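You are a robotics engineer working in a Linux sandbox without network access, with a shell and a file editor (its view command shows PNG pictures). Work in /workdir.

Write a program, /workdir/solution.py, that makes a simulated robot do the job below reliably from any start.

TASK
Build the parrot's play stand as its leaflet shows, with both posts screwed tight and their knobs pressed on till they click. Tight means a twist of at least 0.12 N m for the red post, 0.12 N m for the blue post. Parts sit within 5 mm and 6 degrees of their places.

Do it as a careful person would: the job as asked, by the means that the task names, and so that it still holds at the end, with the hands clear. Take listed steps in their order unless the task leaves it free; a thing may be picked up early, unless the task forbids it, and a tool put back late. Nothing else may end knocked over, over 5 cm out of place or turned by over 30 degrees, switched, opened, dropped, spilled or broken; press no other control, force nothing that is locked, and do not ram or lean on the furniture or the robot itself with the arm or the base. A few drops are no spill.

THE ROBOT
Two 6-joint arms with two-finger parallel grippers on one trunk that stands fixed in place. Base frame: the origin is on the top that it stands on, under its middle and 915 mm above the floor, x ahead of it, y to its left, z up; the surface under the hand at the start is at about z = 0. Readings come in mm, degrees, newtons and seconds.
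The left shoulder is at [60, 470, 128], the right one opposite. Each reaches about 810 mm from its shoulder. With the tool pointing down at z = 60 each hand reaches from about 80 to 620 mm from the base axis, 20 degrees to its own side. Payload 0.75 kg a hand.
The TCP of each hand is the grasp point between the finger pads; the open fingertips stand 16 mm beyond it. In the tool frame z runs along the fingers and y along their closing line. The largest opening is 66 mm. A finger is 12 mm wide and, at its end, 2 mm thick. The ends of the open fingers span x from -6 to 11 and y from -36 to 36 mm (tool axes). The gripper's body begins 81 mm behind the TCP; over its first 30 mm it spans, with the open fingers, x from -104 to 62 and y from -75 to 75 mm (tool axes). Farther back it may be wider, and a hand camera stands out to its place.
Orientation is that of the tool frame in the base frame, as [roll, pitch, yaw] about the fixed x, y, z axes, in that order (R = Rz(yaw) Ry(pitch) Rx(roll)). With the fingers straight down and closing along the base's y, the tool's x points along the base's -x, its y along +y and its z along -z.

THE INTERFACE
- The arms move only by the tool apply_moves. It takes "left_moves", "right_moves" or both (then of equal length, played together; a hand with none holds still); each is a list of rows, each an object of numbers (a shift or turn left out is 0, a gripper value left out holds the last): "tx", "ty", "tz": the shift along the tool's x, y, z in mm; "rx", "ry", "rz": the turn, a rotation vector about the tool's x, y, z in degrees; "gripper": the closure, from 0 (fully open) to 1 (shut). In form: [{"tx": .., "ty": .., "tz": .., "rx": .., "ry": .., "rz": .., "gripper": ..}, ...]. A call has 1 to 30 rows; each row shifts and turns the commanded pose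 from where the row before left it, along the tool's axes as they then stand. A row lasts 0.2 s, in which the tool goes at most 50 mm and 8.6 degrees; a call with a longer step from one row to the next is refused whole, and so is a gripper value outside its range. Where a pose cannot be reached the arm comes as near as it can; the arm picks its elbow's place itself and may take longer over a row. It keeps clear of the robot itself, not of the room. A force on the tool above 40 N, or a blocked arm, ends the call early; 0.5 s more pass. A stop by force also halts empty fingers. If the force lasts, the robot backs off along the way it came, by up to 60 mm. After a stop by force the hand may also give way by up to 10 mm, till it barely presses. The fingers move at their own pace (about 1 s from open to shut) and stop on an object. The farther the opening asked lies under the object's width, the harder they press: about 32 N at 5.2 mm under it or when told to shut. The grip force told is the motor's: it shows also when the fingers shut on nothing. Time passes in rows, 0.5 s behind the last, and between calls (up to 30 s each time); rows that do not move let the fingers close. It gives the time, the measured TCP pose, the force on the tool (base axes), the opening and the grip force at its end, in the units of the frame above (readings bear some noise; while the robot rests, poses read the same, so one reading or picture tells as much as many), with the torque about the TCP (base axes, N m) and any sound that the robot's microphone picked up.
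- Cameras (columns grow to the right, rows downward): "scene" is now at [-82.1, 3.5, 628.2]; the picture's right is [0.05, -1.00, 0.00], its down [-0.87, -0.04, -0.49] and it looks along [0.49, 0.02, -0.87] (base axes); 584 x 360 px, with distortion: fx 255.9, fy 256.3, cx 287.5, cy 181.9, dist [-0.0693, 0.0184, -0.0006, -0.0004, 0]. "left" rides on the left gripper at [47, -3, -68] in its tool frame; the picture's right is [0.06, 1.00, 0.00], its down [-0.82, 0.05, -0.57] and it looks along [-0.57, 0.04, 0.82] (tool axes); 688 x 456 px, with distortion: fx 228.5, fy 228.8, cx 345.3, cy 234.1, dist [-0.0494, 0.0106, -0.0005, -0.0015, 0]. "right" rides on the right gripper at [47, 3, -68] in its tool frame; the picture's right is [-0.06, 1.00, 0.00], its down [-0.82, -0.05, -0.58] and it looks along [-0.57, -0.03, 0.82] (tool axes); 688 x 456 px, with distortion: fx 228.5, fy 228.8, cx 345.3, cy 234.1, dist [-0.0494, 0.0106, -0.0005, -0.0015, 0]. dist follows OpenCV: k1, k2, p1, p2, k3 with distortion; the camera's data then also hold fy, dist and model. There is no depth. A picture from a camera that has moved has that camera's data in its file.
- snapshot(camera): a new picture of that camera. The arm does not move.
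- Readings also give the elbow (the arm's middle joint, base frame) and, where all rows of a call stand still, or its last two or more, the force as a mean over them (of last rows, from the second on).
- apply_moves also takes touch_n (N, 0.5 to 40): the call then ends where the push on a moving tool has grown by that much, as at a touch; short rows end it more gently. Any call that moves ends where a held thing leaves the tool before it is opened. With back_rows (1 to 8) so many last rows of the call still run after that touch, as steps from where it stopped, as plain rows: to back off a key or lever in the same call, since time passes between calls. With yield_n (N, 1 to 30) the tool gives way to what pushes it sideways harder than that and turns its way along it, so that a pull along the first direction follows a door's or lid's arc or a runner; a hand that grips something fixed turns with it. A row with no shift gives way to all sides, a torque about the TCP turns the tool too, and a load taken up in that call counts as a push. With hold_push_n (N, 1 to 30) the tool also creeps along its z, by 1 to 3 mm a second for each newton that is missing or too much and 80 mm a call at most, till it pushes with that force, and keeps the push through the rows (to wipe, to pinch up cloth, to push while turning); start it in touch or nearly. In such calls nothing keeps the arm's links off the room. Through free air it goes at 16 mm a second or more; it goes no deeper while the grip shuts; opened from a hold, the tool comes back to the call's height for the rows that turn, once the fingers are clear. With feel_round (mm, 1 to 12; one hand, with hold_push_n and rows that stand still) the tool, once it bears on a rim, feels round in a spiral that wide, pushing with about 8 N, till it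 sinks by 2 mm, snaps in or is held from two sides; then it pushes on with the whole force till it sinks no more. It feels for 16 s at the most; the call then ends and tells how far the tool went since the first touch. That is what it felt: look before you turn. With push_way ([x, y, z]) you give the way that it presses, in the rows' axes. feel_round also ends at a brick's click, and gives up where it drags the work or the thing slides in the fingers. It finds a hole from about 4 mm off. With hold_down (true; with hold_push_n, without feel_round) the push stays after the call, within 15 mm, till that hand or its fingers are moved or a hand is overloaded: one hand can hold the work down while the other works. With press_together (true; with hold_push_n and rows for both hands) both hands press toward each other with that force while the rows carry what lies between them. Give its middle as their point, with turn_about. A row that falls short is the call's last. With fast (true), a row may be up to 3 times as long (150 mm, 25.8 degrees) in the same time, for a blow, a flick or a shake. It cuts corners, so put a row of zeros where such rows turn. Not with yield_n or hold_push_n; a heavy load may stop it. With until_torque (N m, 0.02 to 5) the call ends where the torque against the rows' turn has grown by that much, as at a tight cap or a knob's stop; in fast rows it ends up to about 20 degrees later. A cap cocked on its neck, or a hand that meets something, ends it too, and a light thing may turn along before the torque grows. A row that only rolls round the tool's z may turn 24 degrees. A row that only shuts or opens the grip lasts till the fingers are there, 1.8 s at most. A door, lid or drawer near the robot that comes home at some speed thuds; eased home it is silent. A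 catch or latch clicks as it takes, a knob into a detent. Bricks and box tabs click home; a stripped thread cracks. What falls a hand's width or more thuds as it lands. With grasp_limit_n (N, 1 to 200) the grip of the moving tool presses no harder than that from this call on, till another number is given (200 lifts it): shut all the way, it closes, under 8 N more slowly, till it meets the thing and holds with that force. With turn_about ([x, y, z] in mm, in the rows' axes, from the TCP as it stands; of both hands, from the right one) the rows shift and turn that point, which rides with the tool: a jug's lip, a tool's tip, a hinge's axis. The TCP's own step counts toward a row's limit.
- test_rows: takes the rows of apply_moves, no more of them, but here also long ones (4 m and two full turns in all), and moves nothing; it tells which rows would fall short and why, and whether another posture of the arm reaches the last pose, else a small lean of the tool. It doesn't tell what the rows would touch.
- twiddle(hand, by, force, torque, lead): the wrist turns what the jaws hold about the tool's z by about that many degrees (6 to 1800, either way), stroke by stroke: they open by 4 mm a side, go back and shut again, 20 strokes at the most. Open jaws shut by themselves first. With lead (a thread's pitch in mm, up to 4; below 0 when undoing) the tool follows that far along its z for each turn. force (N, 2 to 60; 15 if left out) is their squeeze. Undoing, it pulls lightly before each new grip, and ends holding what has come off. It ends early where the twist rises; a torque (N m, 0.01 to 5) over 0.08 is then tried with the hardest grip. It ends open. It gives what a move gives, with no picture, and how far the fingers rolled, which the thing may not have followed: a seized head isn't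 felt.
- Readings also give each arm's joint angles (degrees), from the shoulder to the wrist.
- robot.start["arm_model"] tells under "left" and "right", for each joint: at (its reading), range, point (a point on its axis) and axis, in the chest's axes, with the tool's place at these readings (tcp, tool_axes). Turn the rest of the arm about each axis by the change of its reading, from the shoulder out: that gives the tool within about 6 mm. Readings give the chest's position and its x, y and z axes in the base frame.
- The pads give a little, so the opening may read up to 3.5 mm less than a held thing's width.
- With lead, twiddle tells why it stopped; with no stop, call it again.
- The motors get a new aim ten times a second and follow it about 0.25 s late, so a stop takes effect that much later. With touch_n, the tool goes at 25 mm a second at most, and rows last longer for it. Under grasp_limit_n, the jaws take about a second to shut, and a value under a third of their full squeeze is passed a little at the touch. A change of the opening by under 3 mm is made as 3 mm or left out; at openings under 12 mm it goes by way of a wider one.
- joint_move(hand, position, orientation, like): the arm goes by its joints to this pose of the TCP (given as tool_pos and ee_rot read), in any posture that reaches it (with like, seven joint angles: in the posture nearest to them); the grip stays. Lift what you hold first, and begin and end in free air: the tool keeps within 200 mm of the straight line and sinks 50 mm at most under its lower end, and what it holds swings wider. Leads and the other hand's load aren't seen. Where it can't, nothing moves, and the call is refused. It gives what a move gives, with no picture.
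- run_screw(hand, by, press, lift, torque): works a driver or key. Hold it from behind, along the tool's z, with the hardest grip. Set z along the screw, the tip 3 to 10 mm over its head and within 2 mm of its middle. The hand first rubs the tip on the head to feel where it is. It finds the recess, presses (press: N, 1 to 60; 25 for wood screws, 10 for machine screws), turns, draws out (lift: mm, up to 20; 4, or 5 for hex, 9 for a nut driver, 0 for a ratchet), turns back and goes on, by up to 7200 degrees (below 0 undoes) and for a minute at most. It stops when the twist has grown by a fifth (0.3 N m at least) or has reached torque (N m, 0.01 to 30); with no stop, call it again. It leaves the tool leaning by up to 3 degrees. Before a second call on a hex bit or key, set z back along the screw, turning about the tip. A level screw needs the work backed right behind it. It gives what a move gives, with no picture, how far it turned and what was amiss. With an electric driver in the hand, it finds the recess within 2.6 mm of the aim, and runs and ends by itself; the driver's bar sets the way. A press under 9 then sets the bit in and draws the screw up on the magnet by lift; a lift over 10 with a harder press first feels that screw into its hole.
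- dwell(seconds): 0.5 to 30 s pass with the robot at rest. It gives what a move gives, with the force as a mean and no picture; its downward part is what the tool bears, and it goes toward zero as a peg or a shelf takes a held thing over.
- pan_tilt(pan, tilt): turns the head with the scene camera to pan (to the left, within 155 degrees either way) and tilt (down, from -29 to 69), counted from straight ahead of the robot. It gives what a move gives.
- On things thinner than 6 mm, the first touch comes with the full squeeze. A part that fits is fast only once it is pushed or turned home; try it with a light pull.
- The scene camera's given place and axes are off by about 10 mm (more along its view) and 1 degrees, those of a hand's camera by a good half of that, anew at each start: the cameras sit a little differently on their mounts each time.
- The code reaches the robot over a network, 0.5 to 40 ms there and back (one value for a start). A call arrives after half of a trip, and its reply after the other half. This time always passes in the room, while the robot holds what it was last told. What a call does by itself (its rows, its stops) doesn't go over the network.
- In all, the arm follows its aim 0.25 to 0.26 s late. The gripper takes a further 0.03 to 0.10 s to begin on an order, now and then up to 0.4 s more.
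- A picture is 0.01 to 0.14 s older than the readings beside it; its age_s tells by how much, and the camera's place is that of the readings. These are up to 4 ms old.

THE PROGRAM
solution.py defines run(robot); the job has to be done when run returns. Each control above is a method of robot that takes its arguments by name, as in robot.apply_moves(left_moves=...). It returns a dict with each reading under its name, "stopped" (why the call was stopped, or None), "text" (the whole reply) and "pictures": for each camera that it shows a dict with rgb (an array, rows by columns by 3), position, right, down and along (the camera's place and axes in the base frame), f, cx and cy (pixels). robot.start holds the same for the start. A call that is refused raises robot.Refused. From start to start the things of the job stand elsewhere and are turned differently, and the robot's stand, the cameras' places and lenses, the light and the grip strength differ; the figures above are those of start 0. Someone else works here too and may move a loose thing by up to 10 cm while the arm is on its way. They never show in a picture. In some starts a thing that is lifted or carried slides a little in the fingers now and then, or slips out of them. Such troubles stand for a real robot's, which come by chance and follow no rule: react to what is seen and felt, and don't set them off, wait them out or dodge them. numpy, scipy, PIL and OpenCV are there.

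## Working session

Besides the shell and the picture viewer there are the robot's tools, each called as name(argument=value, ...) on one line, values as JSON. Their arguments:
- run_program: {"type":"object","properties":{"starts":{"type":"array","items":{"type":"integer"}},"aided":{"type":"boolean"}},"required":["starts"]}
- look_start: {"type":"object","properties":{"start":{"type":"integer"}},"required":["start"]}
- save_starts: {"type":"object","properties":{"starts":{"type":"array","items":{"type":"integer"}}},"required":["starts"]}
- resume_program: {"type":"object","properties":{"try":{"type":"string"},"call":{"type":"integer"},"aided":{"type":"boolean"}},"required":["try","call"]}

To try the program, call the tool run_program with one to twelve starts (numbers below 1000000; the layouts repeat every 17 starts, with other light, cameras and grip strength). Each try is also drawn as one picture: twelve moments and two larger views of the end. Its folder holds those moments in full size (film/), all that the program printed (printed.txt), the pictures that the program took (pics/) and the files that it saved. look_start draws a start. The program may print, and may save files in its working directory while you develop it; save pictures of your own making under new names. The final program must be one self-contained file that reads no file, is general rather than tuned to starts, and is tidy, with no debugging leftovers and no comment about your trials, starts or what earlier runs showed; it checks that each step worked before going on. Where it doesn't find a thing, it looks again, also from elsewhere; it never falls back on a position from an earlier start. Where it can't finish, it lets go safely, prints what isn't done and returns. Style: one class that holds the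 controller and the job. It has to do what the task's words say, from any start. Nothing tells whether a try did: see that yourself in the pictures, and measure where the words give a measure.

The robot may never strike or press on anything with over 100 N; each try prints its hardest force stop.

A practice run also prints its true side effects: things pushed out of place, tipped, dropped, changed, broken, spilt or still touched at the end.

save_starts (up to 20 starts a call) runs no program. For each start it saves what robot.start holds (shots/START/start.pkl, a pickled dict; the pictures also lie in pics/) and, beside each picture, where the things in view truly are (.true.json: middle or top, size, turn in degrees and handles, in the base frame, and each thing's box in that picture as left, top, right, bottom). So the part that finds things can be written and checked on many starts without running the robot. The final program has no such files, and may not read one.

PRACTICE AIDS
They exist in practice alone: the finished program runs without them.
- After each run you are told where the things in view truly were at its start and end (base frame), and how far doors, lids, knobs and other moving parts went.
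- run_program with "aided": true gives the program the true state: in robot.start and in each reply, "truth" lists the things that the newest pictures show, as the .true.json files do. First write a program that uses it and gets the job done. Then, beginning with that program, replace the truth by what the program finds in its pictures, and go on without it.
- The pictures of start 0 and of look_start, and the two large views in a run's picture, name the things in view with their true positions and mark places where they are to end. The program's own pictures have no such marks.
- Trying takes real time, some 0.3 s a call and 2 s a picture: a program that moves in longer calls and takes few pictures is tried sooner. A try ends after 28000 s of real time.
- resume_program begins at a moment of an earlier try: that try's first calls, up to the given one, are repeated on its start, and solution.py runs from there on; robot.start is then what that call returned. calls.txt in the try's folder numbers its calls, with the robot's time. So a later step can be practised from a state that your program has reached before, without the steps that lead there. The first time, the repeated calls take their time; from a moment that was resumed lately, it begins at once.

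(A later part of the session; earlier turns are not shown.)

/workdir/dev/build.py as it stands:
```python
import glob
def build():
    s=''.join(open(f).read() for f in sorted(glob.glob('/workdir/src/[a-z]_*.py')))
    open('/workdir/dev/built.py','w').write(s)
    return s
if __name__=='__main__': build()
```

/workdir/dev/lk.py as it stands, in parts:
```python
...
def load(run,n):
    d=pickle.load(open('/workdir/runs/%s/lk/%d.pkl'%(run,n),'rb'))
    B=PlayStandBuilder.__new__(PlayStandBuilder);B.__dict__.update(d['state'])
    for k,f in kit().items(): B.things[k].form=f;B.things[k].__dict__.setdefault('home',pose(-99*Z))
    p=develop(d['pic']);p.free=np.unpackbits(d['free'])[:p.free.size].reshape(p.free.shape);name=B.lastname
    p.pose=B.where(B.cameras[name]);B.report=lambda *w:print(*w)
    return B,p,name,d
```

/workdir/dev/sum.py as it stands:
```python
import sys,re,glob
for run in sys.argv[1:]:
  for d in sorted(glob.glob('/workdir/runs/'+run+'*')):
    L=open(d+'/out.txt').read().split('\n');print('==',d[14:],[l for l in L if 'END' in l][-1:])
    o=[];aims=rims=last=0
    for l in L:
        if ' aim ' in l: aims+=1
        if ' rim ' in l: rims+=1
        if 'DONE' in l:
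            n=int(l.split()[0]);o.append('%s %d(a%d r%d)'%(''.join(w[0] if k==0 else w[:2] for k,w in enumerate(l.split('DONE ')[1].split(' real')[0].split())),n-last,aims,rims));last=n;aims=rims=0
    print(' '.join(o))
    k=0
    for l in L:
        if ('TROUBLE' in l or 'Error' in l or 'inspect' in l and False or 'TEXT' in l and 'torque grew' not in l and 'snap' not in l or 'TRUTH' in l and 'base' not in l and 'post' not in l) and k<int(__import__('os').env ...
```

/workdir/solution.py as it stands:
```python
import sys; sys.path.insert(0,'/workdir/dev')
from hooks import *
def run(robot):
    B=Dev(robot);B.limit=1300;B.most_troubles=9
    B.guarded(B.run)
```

run_program(starts=[76,77,78,79,80,81,82,83,84,85,86,87], aided=true)

```text
start 76: the program ran to its end; ended at 916 s after 702 calls; force stops 0; side effects: none; picture: runs/058_start76/film.png
truly, at the start (base frame, mm): play stand base middle [267.0, -90.0, 18.0], turned -90.0 degrees; ladder side middle [350.0, -372.0, 72.0], turned 4.0 degrees; ladder side middle [410.0, -368.0, 72.0], turned 4.0 degrees; ladder rung middle [246.0, -325.0, 12.0], turned -86.0 degrees; ladder rung middle [250.0, -385.0, 12.0], turned -86.0 degrees; ladder rung middle [254.0, -445.0, 12.0], turned -86.0 degrees; ladder rung middle [258.0, -504.0, 12.0], turned -86.0 degrees; treat cup middle [173.0, 318.0, 22.0], turned -85.0 degrees; treat cup middle [180.0, 228.0, 22.0], turned -85.0 degrees; yellow chew ring middle [397.0, -489.0, 13.0], turned -86.0 degrees; green chew ring middle [265.0, 200.0, 13.0], turned -85.0 degrees; perch middle [275.0, 138.0, 14.0], turned 5.0 degrees; red post middle [345.0, 332.0, 111.0], turned -85.0 degrees; red knob middle [256.0, 335.0, 18.0], turned -85.0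 degrees; blue post middle [351.0, 257.0, 111.0], turned -85.0 degrees; blue knob middle [261.0, 273.0, 18.0], turned -85.0 degrees
truly, at the end (base frame, mm): play stand base middle [263.0, -91.0, 18.0], turned -92.0 degrees; ladder side middle [232.0, -135.0, 77.0], turned -92.0 degrees; ladder side middle [234.0, -44.0, 77.0], turned -92.0 degrees; ladder rung middle [180.0, -88.0, 52.0], turned -2.0 degrees; ladder rung middle [286.0, -92.0, 136.0], turned -2.0 degrees; ladder rung middle [216.0, -88.0, 80.0], turned -2.0 degrees; ladder rung middle [251.0, -89.0, 108.0], turned -1.0 degrees; treat cup middle [211.0, 12.0, 43.0], turned -98.0 degrees; treat cup middle [205.0, -189.0, 43.0], turned -58.0 degrees; yellow chew ring middle [338.0, 15.0, 34.0], turned -129.0 degrees; green chew ring middle [332.0, -202.0, 34.0], turned -176.0 degrees; perch middle [336.0, -93.0, 195.0], turned -92.0 degrees; red post middle [339.0, 15.0, 115.0], turned -33.0 degrees; red knob middle [339.0, 15.0, 218.0], turned -116.0 degrees; blue post middle [332.0, -201.0, 115.0], turned 152.0 degrees; blue knob middle [332.0, -201.0, 218.0], turned -150.0 degrees
The play stand is built.

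start 77: the program ran to its end; ended at 940 s after 725 calls; force stops 0; side effects: none; picture: runs/058_start77/film.png
truly, at the start (base frame, mm): play stand base middle [267.0, -90.0, 18.0], turned -90.0 degrees; ladder side middle [342.0, -345.0, 72.0], turned -1.0 degrees; ladder side middle [402.0, -347.0, 72.0], turned -1.0 degrees; ladder rung middle [244.0, -289.0, 12.0], turned -91.0 degrees; ladder rung middle [242.0, -349.0, 12.0], turned -91.0 degrees; ladder rung middle [241.0, -409.0, 12.0], turned -91.0 degrees; ladder rung middle [239.0, -469.0, 12.0], turned -91.0 degrees; treat cup middle [172.0, 305.0, 22.0], turned -90.0 degrees; treat cup middle [172.0, 215.0, 22.0], turned -90.0 degrees; yellow chew ring middle [380.0, -466.0, 13.0], turned -91.0 degrees; green chew ring middle [255.0, 180.0, 13.0], turned -90.0 degrees; perch middle [260.0, 118.0, 14.0], turned 0.0 degrees; red post middle [345.0, 306.0, 111.0], turned -90.0 degrees; red knob middle [257.0, 315.0, 18.0], turned -90.0 degrees; blue post middle [345.0, 231.0, 111.0], turned -90.0 degrees; blue knob middle [257.0, 253.0, 18.0], turned -90.0 degrees
truly, at the end (base frame, mm): play stand base middle [265.0, -90.0, 18.0], turned -90.0 degrees; ladder side middle [236.0, -44.0, 77.0], turned -90.0 degrees; ladder side middle [235.0, -135.0, 77.0], turned -90.0 degrees; ladder rung middle [183.0, -90.0, 52.0], turned 0.0 degrees; ladder rung middle [218.0, -90.0, 80.0], turned 0.0 degrees; ladder rung middle [288.0, -88.0, 136.0], turned 0.0 degrees; ladder rung middle [253.0, -90.0, 108.0], turned 0.0 degrees; treat cup middle [211.0, 12.0, 43.0], turned -105.0 degrees; treat cup middle [211.0, -190.0, 43.0], turned -58.0 degrees; yellow chew ring middle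 [338.0, 18.0, 34.0], turned -127.0 degrees; green chew ring middle [337.0, -197.0, 34.0], turned 135.0 degrees; perch middle [337.0, -90.0, 195.0], turned -90.0 degrees; red post middle [338.0, 18.0, 115.0], turned -26.0 degrees; red knob middle [338.0, 18.0, 218.0], turned -104.0 degrees; blue post middle [337.0, -198.0, 115.0], turned -104.0 degrees; blue knob middle [337.0, -198.0, 218.0], turned -150.0 degrees
truly, parts that move: second island drawer slides from 0 (shut) to 400 (open) mm: 0 at the start, 0 to 0 on the way, 0 at the end
The play stand is built.

start 78: the program ran to its end; ended at 976 s after 733 calls; force stops 0; side effects: none; picture: runs/058_start78/film.png
truly, at the start (base frame, mm): play stand base middle [261.0, -89.0, 18.0], turned -89.0 degrees; ladder side middle [364.0, -372.0, 72.0], turned -7.0 degrees; ladder side middle [424.0, -380.0, 72.0], turned -7.0 degrees; ladder rung middle [272.0, -306.0, 12.0], turned -97.0 degrees; ladder rung middle [264.0, -365.0, 12.0], turned -97.0 degrees; ladder rung middle [257.0, -425.0, 12.0], turned -97.0 degrees; ladder rung middle [249.0, -485.0, 12.0], turned -97.0 degrees; treat cup middle [190.0, 316.0, 22.0], turned -97.0 degrees; treat cup middle [179.0, 226.0, 22.0], turned -97.0 degrees; yellow chew ring middle [389.0, -497.0, 13.0], turned -97.0 degrees; green chew ring middle [257.0, 181.0, 13.0], turned -97.0 degrees; perch middle [254.0, 119.0, 14.0], turned -7.0 degrees; red post middle [362.0, 294.0, 111.0], turned -97.0 degrees; red knob middle [276.0, 315.0, 18.0], turned -97.0 degrees; blue post middle [353.0, 220.0, 111.0], turned -97.0 degrees; blue knob middle [268.0, 253.0, 18.0], turned -97.0 degrees
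truly, at the end (base frame, mm): play stand base middle [255.0, -86.0, 18.0], turned -89.0 degrees; ladder side middle [225.0, -42.0, 77.0], turned -89.0 degrees; ladder side middle [227.0, -132.0, 77.0], turned -89.0 degrees; ladder rung middle [278.0, -85.0, 136.0], turned 1.0 degrees; ladder rung middle [173.0, -88.0, 52.0], turned 1.0 degrees; ladder rung middle [244.0, -87.0, 108.0], turned 1.0 degrees; ladder rung middle [209.0, -88.0, 81.0], turned 1.0 degrees; treat cup middle [204.0, -188.0, 43.0], turned -139.0 degrees; treat cup middle [199.0, 14.0, 43.0], turned -111.0 degrees; yellow chew ring middle [324.0, 24.0, 34.0], turned -139.0 degrees; green chew ring middle [328.0, -192.0, 34.0], turned 173.0 degrees; perch middle [327.0, -84.0, 195.0], turned -89.0 degrees; red post middle [325.0, 23.0, 115.0], turned -80.0 degrees; red knob middle [325.0, 23.0, 218.0], turned -126.0 degrees; blue post middle [330.0, -192.0, 115.0], turned -126.0 degrees; blue knob middle [329.0, -192.0, 218.0], turned -139.0 degrees
The play stand is built.

start 79: the program ran to its end; ended at 942 s after 714 calls; force stops 0; side effects: none; picture: runs/058_start79/film.png
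truly, at the start (base frame, mm): play stand base middle [267.0, -91.0, 18.0], turned -89.0 degrees; ladder side middle [355.0, -372.0, 72.0], turned 4.0 degrees; ladder side middle [415.0, -368.0, 72.0], turned 4.0 degrees; ladder rung middle [252.0, -326.0, 12.0], turned -86.0 degrees; ladder rung middle [256.0, -386.0, 12.0], turned -86.0 degrees; ladder rung middle [261.0, -445.0, 12.0], turned -86.0 degrees; ladder rung middle [265.0, -505.0, 12.0], turned -86.0 degrees; treat cup middle [197.0, 327.0, 22.0], turned -93.0 degrees; treat cup middle [193.0, 238.0, 22.0], turned -93.0 degrees; yellow chew ring middle [404.0, -489.0, 13.0], turned -86.0 degrees; green chew ring middle [274.0, 199.0, 13.0], turned -93.0 degrees; perch middle [277.0, 137.0, 14.0], turned -3.0 degrees; red post middle [370.0, 319.0, 111.0], turned -93.0 degrees; red knob middle [283.0, 333.0, 18.0], turned -93.0 degrees; blue post middle [367.0, 244.0, 111.0], turned -93.0 degrees; blue knob middle [280.0, 272.0, 18.0], turned -93.0 degrees
truly, at the end (base frame, mm): play stand base middle [265.0, -88.0, 18.0], turned -88.0 degrees; ladder side middle [236.0, -134.0, 77.0], turned -88.0 degrees; ladder side middle [233.0, -44.0, 77.0], turned -88.0 degrees; ladder rung middle [182.0, -91.0, 52.0], turned 2.0 degrees; ladder rung middle [217.0, -90.0, 80.0], turned 2.0 degrees; ladder rung middle [252.0, -89.0, 108.0], turned 2.0 degrees; ladder rung middle [288.0, -88.0, 136.0], turned 2.0 degrees; treat cup middle [207.0, 12.0, 43.0], turned -134.0 degrees; treat cup middle [212.0, -191.0, 43.0], turned -60.0 degrees; yellow chew ring middle [333.0, 21.0, 34.0], turned -100.0 degrees; green chew ring middle [340.0, -195.0, 34.0], turned 163.0 degrees; perch middle [336.0, -86.0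, 195.0], turned -88.0 degrees; red post middle [333.0, 22.0, 115.0], turned -41.0 degrees; red knob middle [333.0, 22.0, 218.0], turned -123.0 degrees; blue post middle [340.0, -194.0, 115.0], turned -115.0 degrees; blue knob middle [340.0, -194.0, 218.0], turned -136.0 degrees
The play stand is built.

start 80: the program ran to its end; ended at 644 s after 548 calls; force stops 0; side effects: gym perch is still touched; picture: runs/058_start80/film.png
truly, at the start (base frame, mm): play stand base middle [225.0, -79.0, 18.0], turned 7.0 degrees; ladder side middle [334.0, -352.0, 72.0], turned 9.0 degrees; ladder side middle [393.0, -343.0, 72.0], turned 9.0 degrees; ladder rung middle [227.0, -315.0, 12.0], turned -81.0 degrees; ladder rung middle [236.0, -374.0, 12.0], turned -81.0 degrees; ladder rung middle [246.0, -433.0, 12.0], turned -81.0 degrees; ladder rung middle [256.0, -493.0, 12.0], turned -81.0 degrees; treat cup middle [151.0, 290.0, 22.0], turned -91.0 degrees; treat cup middle [149.0, 200.0, 22.0], turned -91.0 degrees; yellow chew ring middle [393.0, -464.0, 13.0], turned -81.0 degrees; green chew ring middle [232.0, 164.0, 13.0], turned -91.0 degrees; perch middle [235.0, 102.0, 14.0], turned -1.0 degrees; red post middle [324.0, 287.0, 111.0], turned -91.0 degrees; red knob middle [236.0, 299.0, 18.0], turned -91.0 degrees; blue post middle [323.0, 212.0, 111.0], turned -91.0 degrees; blue knob middle [235.0, 237.0, 18.0], turned -91.0 degrees
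truly, at the end (base frame, mm): play stand base middle [221.0, -79.0, 18.0], turned 8.0 degrees; ladder side middle [334.0, -352.0, 72.0], turned 9.0 degrees; ladder side middle [393.0, -343.0, 72.0], turned 9.0 degrees; ladder rung middle [227.0, -315.0, 12.0], turned -81.0 degrees; ladder rung middle [236.0, -374.0, 12.0], turned -81.0 degrees; ladder rung middle [246.0, -433.0, 12.0], turned -81.0 degrees; ladder rung middle [256.0, -493.0, 12.0], turned -81.0 degrees; treat cup middle [151.0, 290.0, 22.0], turned -91.0 degrees; treat cup middle [149.0, 200.0, 22.0], turned -91.0 degrees; yellow chew ring middle [104.0, -23.0, 34.0], turned -30.0 degrees; green chew ring middle [319.0, 7.0, 34.0], turned 66.0 degrees; perch middle [292.0, 505.0, 330.0], turned 9.0 degrees; red post middle [104.0, -22.0, 115.0], turned -143.0 degrees; red knob middle [236.0, 299.0, 18.0], turned -91.0 degrees; blue post middle [318.0, 7.0, 115.0], turned -83.0 degrees; blue knob middle [235.0, 237.0, 18.0], turned -91.0 degrees
Trouble with the perch: the perch has slipped out of the fingers
Trouble with the perch: the perch is not where it was
Trouble with the perch: the perch does not go in
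Trouble with the perch: the perch has turned too far in the fingers
Trouble with the perch: there is no room to put the perch down
Trouble with the perch: the perch cannot be put there as it is held
Giving up: the perch could not be put in its place
there is no room to put the perch down
Not done: perch, red knob, blue knob, side 1, side 2, rung 1, rung 2, rung 3, rung 4, cup 1, cup 2

start 81: the program ran to its end; ended at 934 s after 715 calls; force stops 0; side effects: none; picture: runs/058_start81/film.png
truly, at the start (base frame, mm): play stand base middle [267.0, -90.0, 18.0], turned -90.0 degrees; ladder side middle [343.0, -355.0, 72.0], turned 2.0 degrees; ladder side middle [403.0, -353.0, 72.0], turned 2.0 degrees; ladder rung middle [241.0, -304.0, 12.0], turned -88.0 degrees; ladder rung middle [243.0, -364.0, 12.0], turned -88.0 degrees; ladder rung middle [245.0, -424.0, 12.0], turned -88.0 degrees; ladder rung middle [247.0, -484.0, 12.0], turned -88.0 degrees; treat cup middle [144.0, 309.0, 22.0], turned -84.0 degrees; treat cup middle [154.0, 219.0, 22.0], turned -84.0 degrees; yellow chew ring middle [387.0, -473.0, 13.0], turned -88.0 degrees; green chew ring middle [240.0, 194.0, 13.0], turned -84.0 degrees; perch middle [252.0, 132.0, 14.0], turned 6.0 degrees; red post middle [316.0, 328.0, 111.0], turned -84.0 degrees; red knob middle [228.0, 328.0, 18.0], turned -84.0 degrees; blue post middle [324.0, 253.0, 111.0], turned -84.0 degrees; blue knob middle [234.0, 266.0, 18.0], turned -84.0 degrees
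truly, at the end (base frame, mm): play stand base middle [264.0, -90.0, 18.0], turned -91.0 degrees; ladder side middle [235.0, -44.0, 77.0], turned -91.0 degrees; ladder side middle [233.0, -135.0, 77.0], turned -91.0 degrees; ladder rung middle [182.0, -90.0, 52.0], turned -1.0 degrees; ladder rung middle [216.0, -89.0, 80.0], turned -1.0 degrees; ladder rung middle [287.0, -89.0, 136.0], turned -1.0 degrees; ladder rung middle [252.0, -90.0, 108.0], turned -1.0 degrees; treat cup middle [210.0, 12.0, 43.0], turned -91.0 degrees; treat cup middle [209.0, -191.0, 43.0], turned -68.0 degrees; yellow chew ring middle [337.0, 18.0, 34.0], turned -129.0 degrees; green chew ring middle [334.0, -199.0, 34.0], turned 142.0 degrees; perch middle [336.0, -92.0, 195.0], turned -91.0 degrees; red post middle [337.0, 17.0, 115.0], turned -24.0 degrees; red knob middle [337.0, 17.0, 218.0], turned -73.0 degrees; blue post middle [334.0, -199.0, 115.0], turned 141.0 degrees; blue knob middle [334.0, -199.0, 218.0], turned -146.0 degrees
The play stand is built.

start 82: the program ran to its end; ended at 994 s after 763 calls; force stops 0; side effects: none; picture: runs/058_start82/film.png
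truly, at the start (base frame, mm): play stand base middle [267.0, -90.0, 18.0], turned -90.0 degrees; ladder side middle [368.0, -375.0, 72.0], turned 11.0 degrees; ladder side middle [427.0, -364.0, 72.0], turned 11.0 degrees; ladder rung middle [259.0, -341.0, 12.0], turned -79.0 degrees; ladder rung middle [271.0, -400.0, 12.0], turned -79.0 degrees; ladder rung middle [282.0, -458.0, 12.0], turned -79.0 degrees; ladder rung middle [293.0, -517.0, 12.0], turned -79.0 degrees; treat cup middle [162.0, 304.0, 22.0], turned -90.0 degrees; treat cup middle [162.0, 214.0, 22.0], turned -90.0 degrees; yellow chew ring middle [429.0, -486.0, 13.0], turned -79.0 degrees; green chew ring middle [245.0, 179.0, 13.0], turned -90.0 degrees; perch middle [250.0, 117.0, 14.0], turned 0.0 degrees; red post middle [335.0, 304.0, 111.0], turned -90.0 degrees; red knob middle [247.0, 314.0, 18.0], turned -90.0 degrees; blue post middle [335.0, 229.0, 111.0], turned -90.0 degrees; blue knob middle [247.0, 252.0, 18.0], turned -90.0 degrees
truly, at the end (base frame, mm): play stand base middle [264.0, -89.0, 18.0], turned -90.0 degrees; ladder side middle [235.0, -44.0, 77.0], turned -90.0 degrees; ladder side middle [234.0, -134.0, 77.0], turned -90.0 degrees; ladder rung middle [181.0, -88.0, 52.0], turned -1.0 degrees; ladder rung middle [216.0, -88.0, 81.0], turned 0.0 degrees; ladder rung middle [252.0, -88.0, 108.0], turned 0.0 degrees; ladder rung middle [287.0, -89.0, 136.0], turned 0.0 degrees; treat cup middle [211.0, 13.0, 43.0], turned -105.0 degrees; treat cup middle [209.0, -189.0, 43.0], turned -61.0 degrees; yellow chew ring middle [336.0, 19.0, 34.0], turned -93.0 degrees; green chew ring middle [335.0, -197.0, 34.0], turned 136.0 degrees; perch middle [337.0, -90.0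, 195.0], turned -90.0 degrees; red post middle [337.0, 18.0, 115.0], turned -28.0 degrees; red knob middle [337.0, 18.0, 218.0], turned -105.0 degrees; blue post middle [335.0, -198.0, 115.0], turned -105.0 degrees; blue knob middle [335.0, -198.0, 218.0], turned -150.0 degrees
Trouble with the perch: the perch has slipped out of the fingers
The play stand is built.

start 83: the program ran to its end; ended at 970 s after 772 calls; force stops 0; side effects: none; picture: runs/058_start83/film.png
truly, at the start (base frame, mm): play stand base middle [267.0, -90.0, 18.0], turned -90.0 degrees; ladder side middle [361.0, -371.0, 72.0], turned -3.0 degrees; ladder side middle [421.0, -375.0, 72.0], turned -3.0 degrees; ladder rung middle [264.0, -312.0, 12.0], turned -93.0 degrees; ladder rung middle [261.0, -372.0, 12.0], turned -93.0 degrees; ladder rung middle [258.0, -432.0, 12.0], turned -93.0 degrees; ladder rung middle [255.0, -492.0, 12.0], turned -93.0 degrees; treat cup middle [186.0, 328.0, 22.0], turned -99.0 degrees; treat cup middle [172.0, 240.0, 22.0], turned -99.0 degrees; yellow chew ring middle [395.0, -493.0, 13.0], turned -93.0 degrees; green chew ring middle [249.0, 192.0, 13.0], turned -99.0 degrees; perch middle [244.0, 130.0, 14.0], turned -9.0 degrees; red post middle [357.0, 301.0, 111.0], turned -99.0 degrees; red knob middle [272.0, 325.0, 18.0], turned -99.0 degrees; blue post middle [346.0, 227.0, 111.0], turned -99.0 degrees; blue knob middle [262.0, 264.0, 18.0], turned -99.0 degrees
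truly, at the end (base frame, mm): play stand base middle [261.0, -90.0, 18.0], turned -91.0 degrees; ladder side middle [231.0, -45.0, 77.0], turned -91.0 degrees; ladder side middle [230.0, -135.0, 77.0], turned -91.0 degrees; ladder rung middle [178.0, -89.0, 52.0], turned -1.0 degrees; ladder rung middle [283.0, -90.0, 137.0], turned -1.0 degrees; ladder rung middle [248.0, -91.0, 108.0], turned -1.0 degrees; ladder rung middle [213.0, -89.0, 80.0], turned -1.0 degrees; treat cup middle [206.0, 12.0, 43.0], turned -117.0 degrees; treat cup middle [202.0, -191.0, 43.0], turned -68.0 degrees; yellow chew ring middle [335.0, 15.0, 34.0], turned -109.0 degrees; green chew ring middle [330.0, -200.0, 34.0], turned 125.0 degrees; perch middle [332.0, -92.0, 195.0], turned -91.0 degrees; red post middle [335.0, 16.0, 115.0], turned -52.0 degrees; red knob middle [335.0, 16.0, 218.0], turned -131.0 degrees; blue post middle [330.0, -200.0, 115.0], turned -107.0 degrees; blue knob middle [330.0, -200.0, 218.0], turned -159.0 degrees
truly, parts that move: second island drawer slides from 0 (shut) to 400 (open) mm: 0 at the start, 0 to 0 on the way, 0 at the end
The play stand is built.

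start 84: the program ran to its end; ended at 875 s after 662 calls; force stops 0; side effects: none; picture: runs/058_start84/film.png
truly, at the start (base frame, mm): play stand base middle [267.0, -90.0, 18.0], turned -90.0 degrees; ladder side middle [339.0, -372.0, 72.0], turned 15.0 degrees; ladder side middle [397.0, -356.0, 72.0], turned 15.0 degrees; ladder rung middle [228.0, -345.0, 12.0], turned -75.0 degrees; ladder rung middle [244.0, -403.0, 12.0], turned -75.0 degrees; ladder rung middle [259.0, -461.0, 12.0], turned -75.0 degrees; ladder rung middle [274.0, -519.0, 12.0], turned -75.0 degrees; treat cup middle [154.0, 306.0, 22.0], turned -83.0 degrees; treat cup middle [165.0, 217.0, 22.0], turned -83.0 degrees; yellow chew ring middle [408.0, -477.0, 13.0], turned -75.0 degrees; green chew ring middle [252.0, 192.0, 13.0], turned -83.0 degrees; perch middle [264.0, 131.0, 14.0], turned 7.0 degrees; red post middle [326.0, 327.0, 111.0], turned -83.0 degrees; red knob middle [237.0, 327.0, 18.0], turned -83.0 degrees; blue post middle [335.0, 253.0, 111.0], turned -83.0 degrees; blue knob middle [245.0, 265.0, 18.0], turned -83.0 degrees
truly, at the end (base frame, mm): play stand base middle [263.0, -90.0, 18.0], turned -91.0 degrees; ladder side middle [232.0, -135.0, 77.0], turned -91.0 degrees; ladder side middle [234.0, -44.0, 77.0], turned -91.0 degrees; ladder rung middle [181.0, -89.0, 52.0], turned -1.0 degrees; ladder rung middle [216.0, -89.0, 80.0], turned -1.0 degrees; ladder rung middle [251.0, -90.0, 108.0], turned -1.0 degrees; ladder rung middle [286.0, -90.0, 136.0], turned -1.0 degrees; treat cup middle [211.0, 13.0, 43.0], turned -99.0 degrees; treat cup middle [207.0, -190.0, 43.0], turned -56.0 degrees; yellow chew ring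 middle [337.0, 15.0, 34.0], turned -107.0 degrees; green chew ring middle [332.0, -200.0, 34.0], turned 141.0 degrees; perch middle [335.0, -91.0, 195.0], turned 89.0 degrees; red post middle [337.0, 16.0, 115.0], turned -25.0 degrees; red knob middle [337.0, 16.0, 218.0], turned -115.0 degrees; blue post middle [333.0, -200.0, 115.0], turned 155.0 degrees; blue knob middle [333.0, -200.0, 218.0], turned -147.0 degrees
The play stand is built.

start 85: the program ran to its end; ended at 905 s after 698 calls; force stops 0; side effects: none; picture: runs/058_start85/film.png
truly, at the start (base frame, mm): play stand base middle [263.0, -74.0, 18.0], turned -173.0 degrees; ladder side middle [358.0, -336.0, 72.0], turned 15.0 degrees; ladder side middle [416.0, -321.0, 72.0], turned 15.0 degrees; ladder rung middle [247.0, -310.0, 12.0], turned -75.0 degrees; ladder rung middle [263.0, -368.0, 12.0], turned -75.0 degrees; ladder rung middle [278.0, -426.0, 12.0], turned -75.0 degrees; ladder rung middle [294.0, -484.0, 12.0], turned -75.0 degrees; treat cup middle [191.0, 311.0, 22.0], turned -91.0 degrees; treat cup middle [190.0, 221.0, 22.0], turned -91.0 degrees; yellow chew ring middle [427.0, -442.0, 13.0], turned -75.0 degrees; green chew ring middle [273.0, 185.0, 13.0], turned -91.0 degrees; perch middle [277.0, 123.0, 14.0], turned -1.0 degrees; red post middle [364.0, 309.0, 111.0], turned -91.0 degrees; red knob middle [276.0, 320.0, 18.0], turned -91.0 degrees; blue post middle [363.0, 234.0, 111.0], turned -91.0 degrees; blue knob middle [276.0, 258.0, 18.0], turned -91.0 degrees
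truly, at the end (base frame, mm): play stand base middle [260.0, -79.0, 18.0], turned -174.0 degrees; ladder side middle [302.0, -44.0, 77.0], turned -174.0 degrees; ladder side middle [211.0, -54.0, 77.0], turned -174.0 degrees; ladder rung middle [252.0, 3.0, 52.0], turned -84.0 degrees; ladder rung middle [254.0, -32.0, 80.0], turned -84.0 degrees; ladder rung middle [261.0, -101.0, 136.0], turned -84.0 degrees; ladder rung middle [258.0, -66.0, 108.0], turned -84.0 degrees; treat cup middle [151.0, -36.0, 43.0], turned -55.0 degrees; treat cup middle [354.0, -14.0, 43.0], turned -144.0 degrees; yellow chew ring middle [374.0, -140.0, 34.0], turned -174.0 degrees; green chew ring middle [160.0, -161.0, 34.0], turned 110.0 degrees; perch middle [267.0, -150.0, 195.0], turned 6.0 degrees; red post middle [375.0, -139.0, 115.0], turned 4.0 degrees; red knob middle [375.0, -139.0, 218.0], turned -10.0 degrees; blue post middle [160.0, -161.0, 115.0], turned 73.0 degrees; blue knob middle [160.0, -161.0, 218.0], turned -56.0 degrees
The play stand is built.

start 86: the program ran to its end; ended at 971 s after 713 calls; force stops 0; side effects: none; picture: runs/058_start86/film.png
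truly, at the start (base frame, mm): play stand base middle [267.0, -90.0, 18.0], turned -90.0 degrees; ladder side middle [362.0, -366.0, 72.0], turned 8.0 degrees; ladder side middle [421.0, -357.0, 72.0], turned 8.0 degrees; ladder rung middle [255.0, -327.0, 12.0], turned -82.0 degrees; ladder rung middle [264.0, -387.0, 12.0], turned -82.0 degrees; ladder rung middle [273.0, -446.0, 12.0], turned -82.0 degrees; ladder rung middle [281.0, -505.0, 12.0], turned -82.0 degrees; treat cup middle [182.0, 324.0, 22.0], turned -91.0 degrees; treat cup middle [179.0, 234.0, 22.0], turned -91.0 degrees; yellow chew ring middle [419.0, -479.0, 13.0], turned -82.0 degrees; green chew ring middle [262.0, 197.0, 13.0], turned -91.0 degrees; perch middle [265.0, 134.0, 14.0], turned -1.0 degrees; red post middle [354.0, 319.0, 111.0], turned -91.0 degrees; red knob middle [267.0, 332.0, 18.0], turned -91.0 degrees; blue post middle [353.0, 244.0, 111.0], turned -91.0 degrees; blue knob middle [265.0, 270.0, 18.0], turned -91.0 degrees
truly, at the end (base frame, mm): play stand base middle [267.0, -91.0, 18.0], turned -91.0 degrees; ladder side middle [238.0, -45.0, 77.0], turned -91.0 degrees; ladder side middle [237.0, -136.0, 77.0], turned -91.0 degrees; ladder rung middle [184.0, -89.0, 52.0], turned -1.0 degrees; ladder rung middle [220.0, -90.0, 80.0], turned -1.0 degrees; ladder rung middle [255.0, -90.0, 108.0], turned -1.0 degrees; ladder rung middle [290.0, -90.0, 136.0], turned -1.0 degrees; treat cup middle [210.0, -193.0, 43.0], turned -76.0 degrees; treat cup middle [215.0, 11.0, 43.0], turned -107.0 degrees; yellow chew ring middle [341.0, 16.0, 34.0], turned -113.0 degrees; green chew ring middle [337.0, -200.0, 34.0], turned 178.0 degrees; perch middle [339.0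, -93.0, 195.0], turned -91.0 degrees; red post middle [341.0, 16.0, 115.0], turned -33.0 degrees; red knob middle [341.0, 16.0, 218.0], turned -123.0 degrees; blue post middle [337.0, -200.0, 115.0], turned 144.0 degrees; blue knob middle [337.0, -200.0, 218.0], turned -151.0 degrees
Trouble with the perch: the perch has slipped out of the fingers
Trouble with the side 2: the side 2 is not where it was
The play stand is built.

start 87: the program ran to its end; ended at 933 s after 686 calls; force stops 0; side effects: none; picture: runs/058_start87/film.png
truly, at the start (base frame, mm): play stand base middle [267.0, -90.0, 18.0], turned -90.0 degrees; ladder side middle [358.0, -378.0, 72.0], turned 4.0 degrees; ladder side middle [418.0, -373.0, 72.0], turned 4.0 degrees; ladder rung middle [255.0, -332.0, 12.0], turned -86.0 degrees; ladder rung middle [259.0, -391.0, 12.0], turned -86.0 degrees; ladder rung middle [264.0, -451.0, 12.0], turned -86.0 degrees; ladder rung middle [269.0, -511.0, 12.0], turned -86.0 degrees; treat cup middle [168.0, 288.0, 22.0], turned -86.0 degrees; treat cup middle [174.0, 199.0, 22.0], turned -86.0 degrees; yellow chew ring middle [408.0, -494.0, 13.0], turned -86.0 degrees; green chew ring middle [259.0, 169.0, 13.0], turned -86.0 degrees; perch middle [268.0, 107.0, 14.0], turned 4.0 degrees; red post middle [341.0, 299.0, 111.0], turned -86.0 degrees; red knob middle [252.0, 304.0, 18.0], turned -86.0 degrees; blue post middle [346.0, 225.0, 111.0], turned -86.0 degrees; blue knob middle [256.0, 242.0, 18.0], turned -86.0 degrees
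truly, at the end (base frame, mm): play stand base middle [264.0, -87.0, 18.0], turned -90.0 degrees; ladder side middle [234.0, -41.0, 77.0], turned -90.0 degrees; ladder side middle [235.0, -132.0, 77.0], turned -90.0 degrees; ladder rung middle [182.0, -88.0, 52.0], turned 0.0 degrees; ladder rung middle [216.0, -88.0, 81.0], turned 1.0 degrees; ladder rung middle [252.0, -87.0, 108.0], turned 1.0 degrees; ladder rung middle [287.0, -87.0, 136.0], turned 1.0 degrees; treat cup middle [209.0, -191.0, 43.0], turned -28.0 degrees; treat cup middle [210.0, 14.0, 43.0], turned -88.0 degrees; yellow chew ring middle [335.0, 22.0, 34.0], turned -99.0 degrees; green chew ring middle [336.0, -195.0, 34.0], turned -175.0 degrees; perch middle [336.0, -87.0, 195.0], turned 90.0 degrees; red post middle [336.0, 22.0, 115.0], turned 53.0 degrees; red knob middle [336.0, 22.0, 218.0], turned -102.0 degrees; blue post middle [337.0, -194.0, 115.0], turned -106.0 degrees; blue knob middle [337.0, -194.0, 218.0], turned -130.0 degrees
The play stand is built.
```

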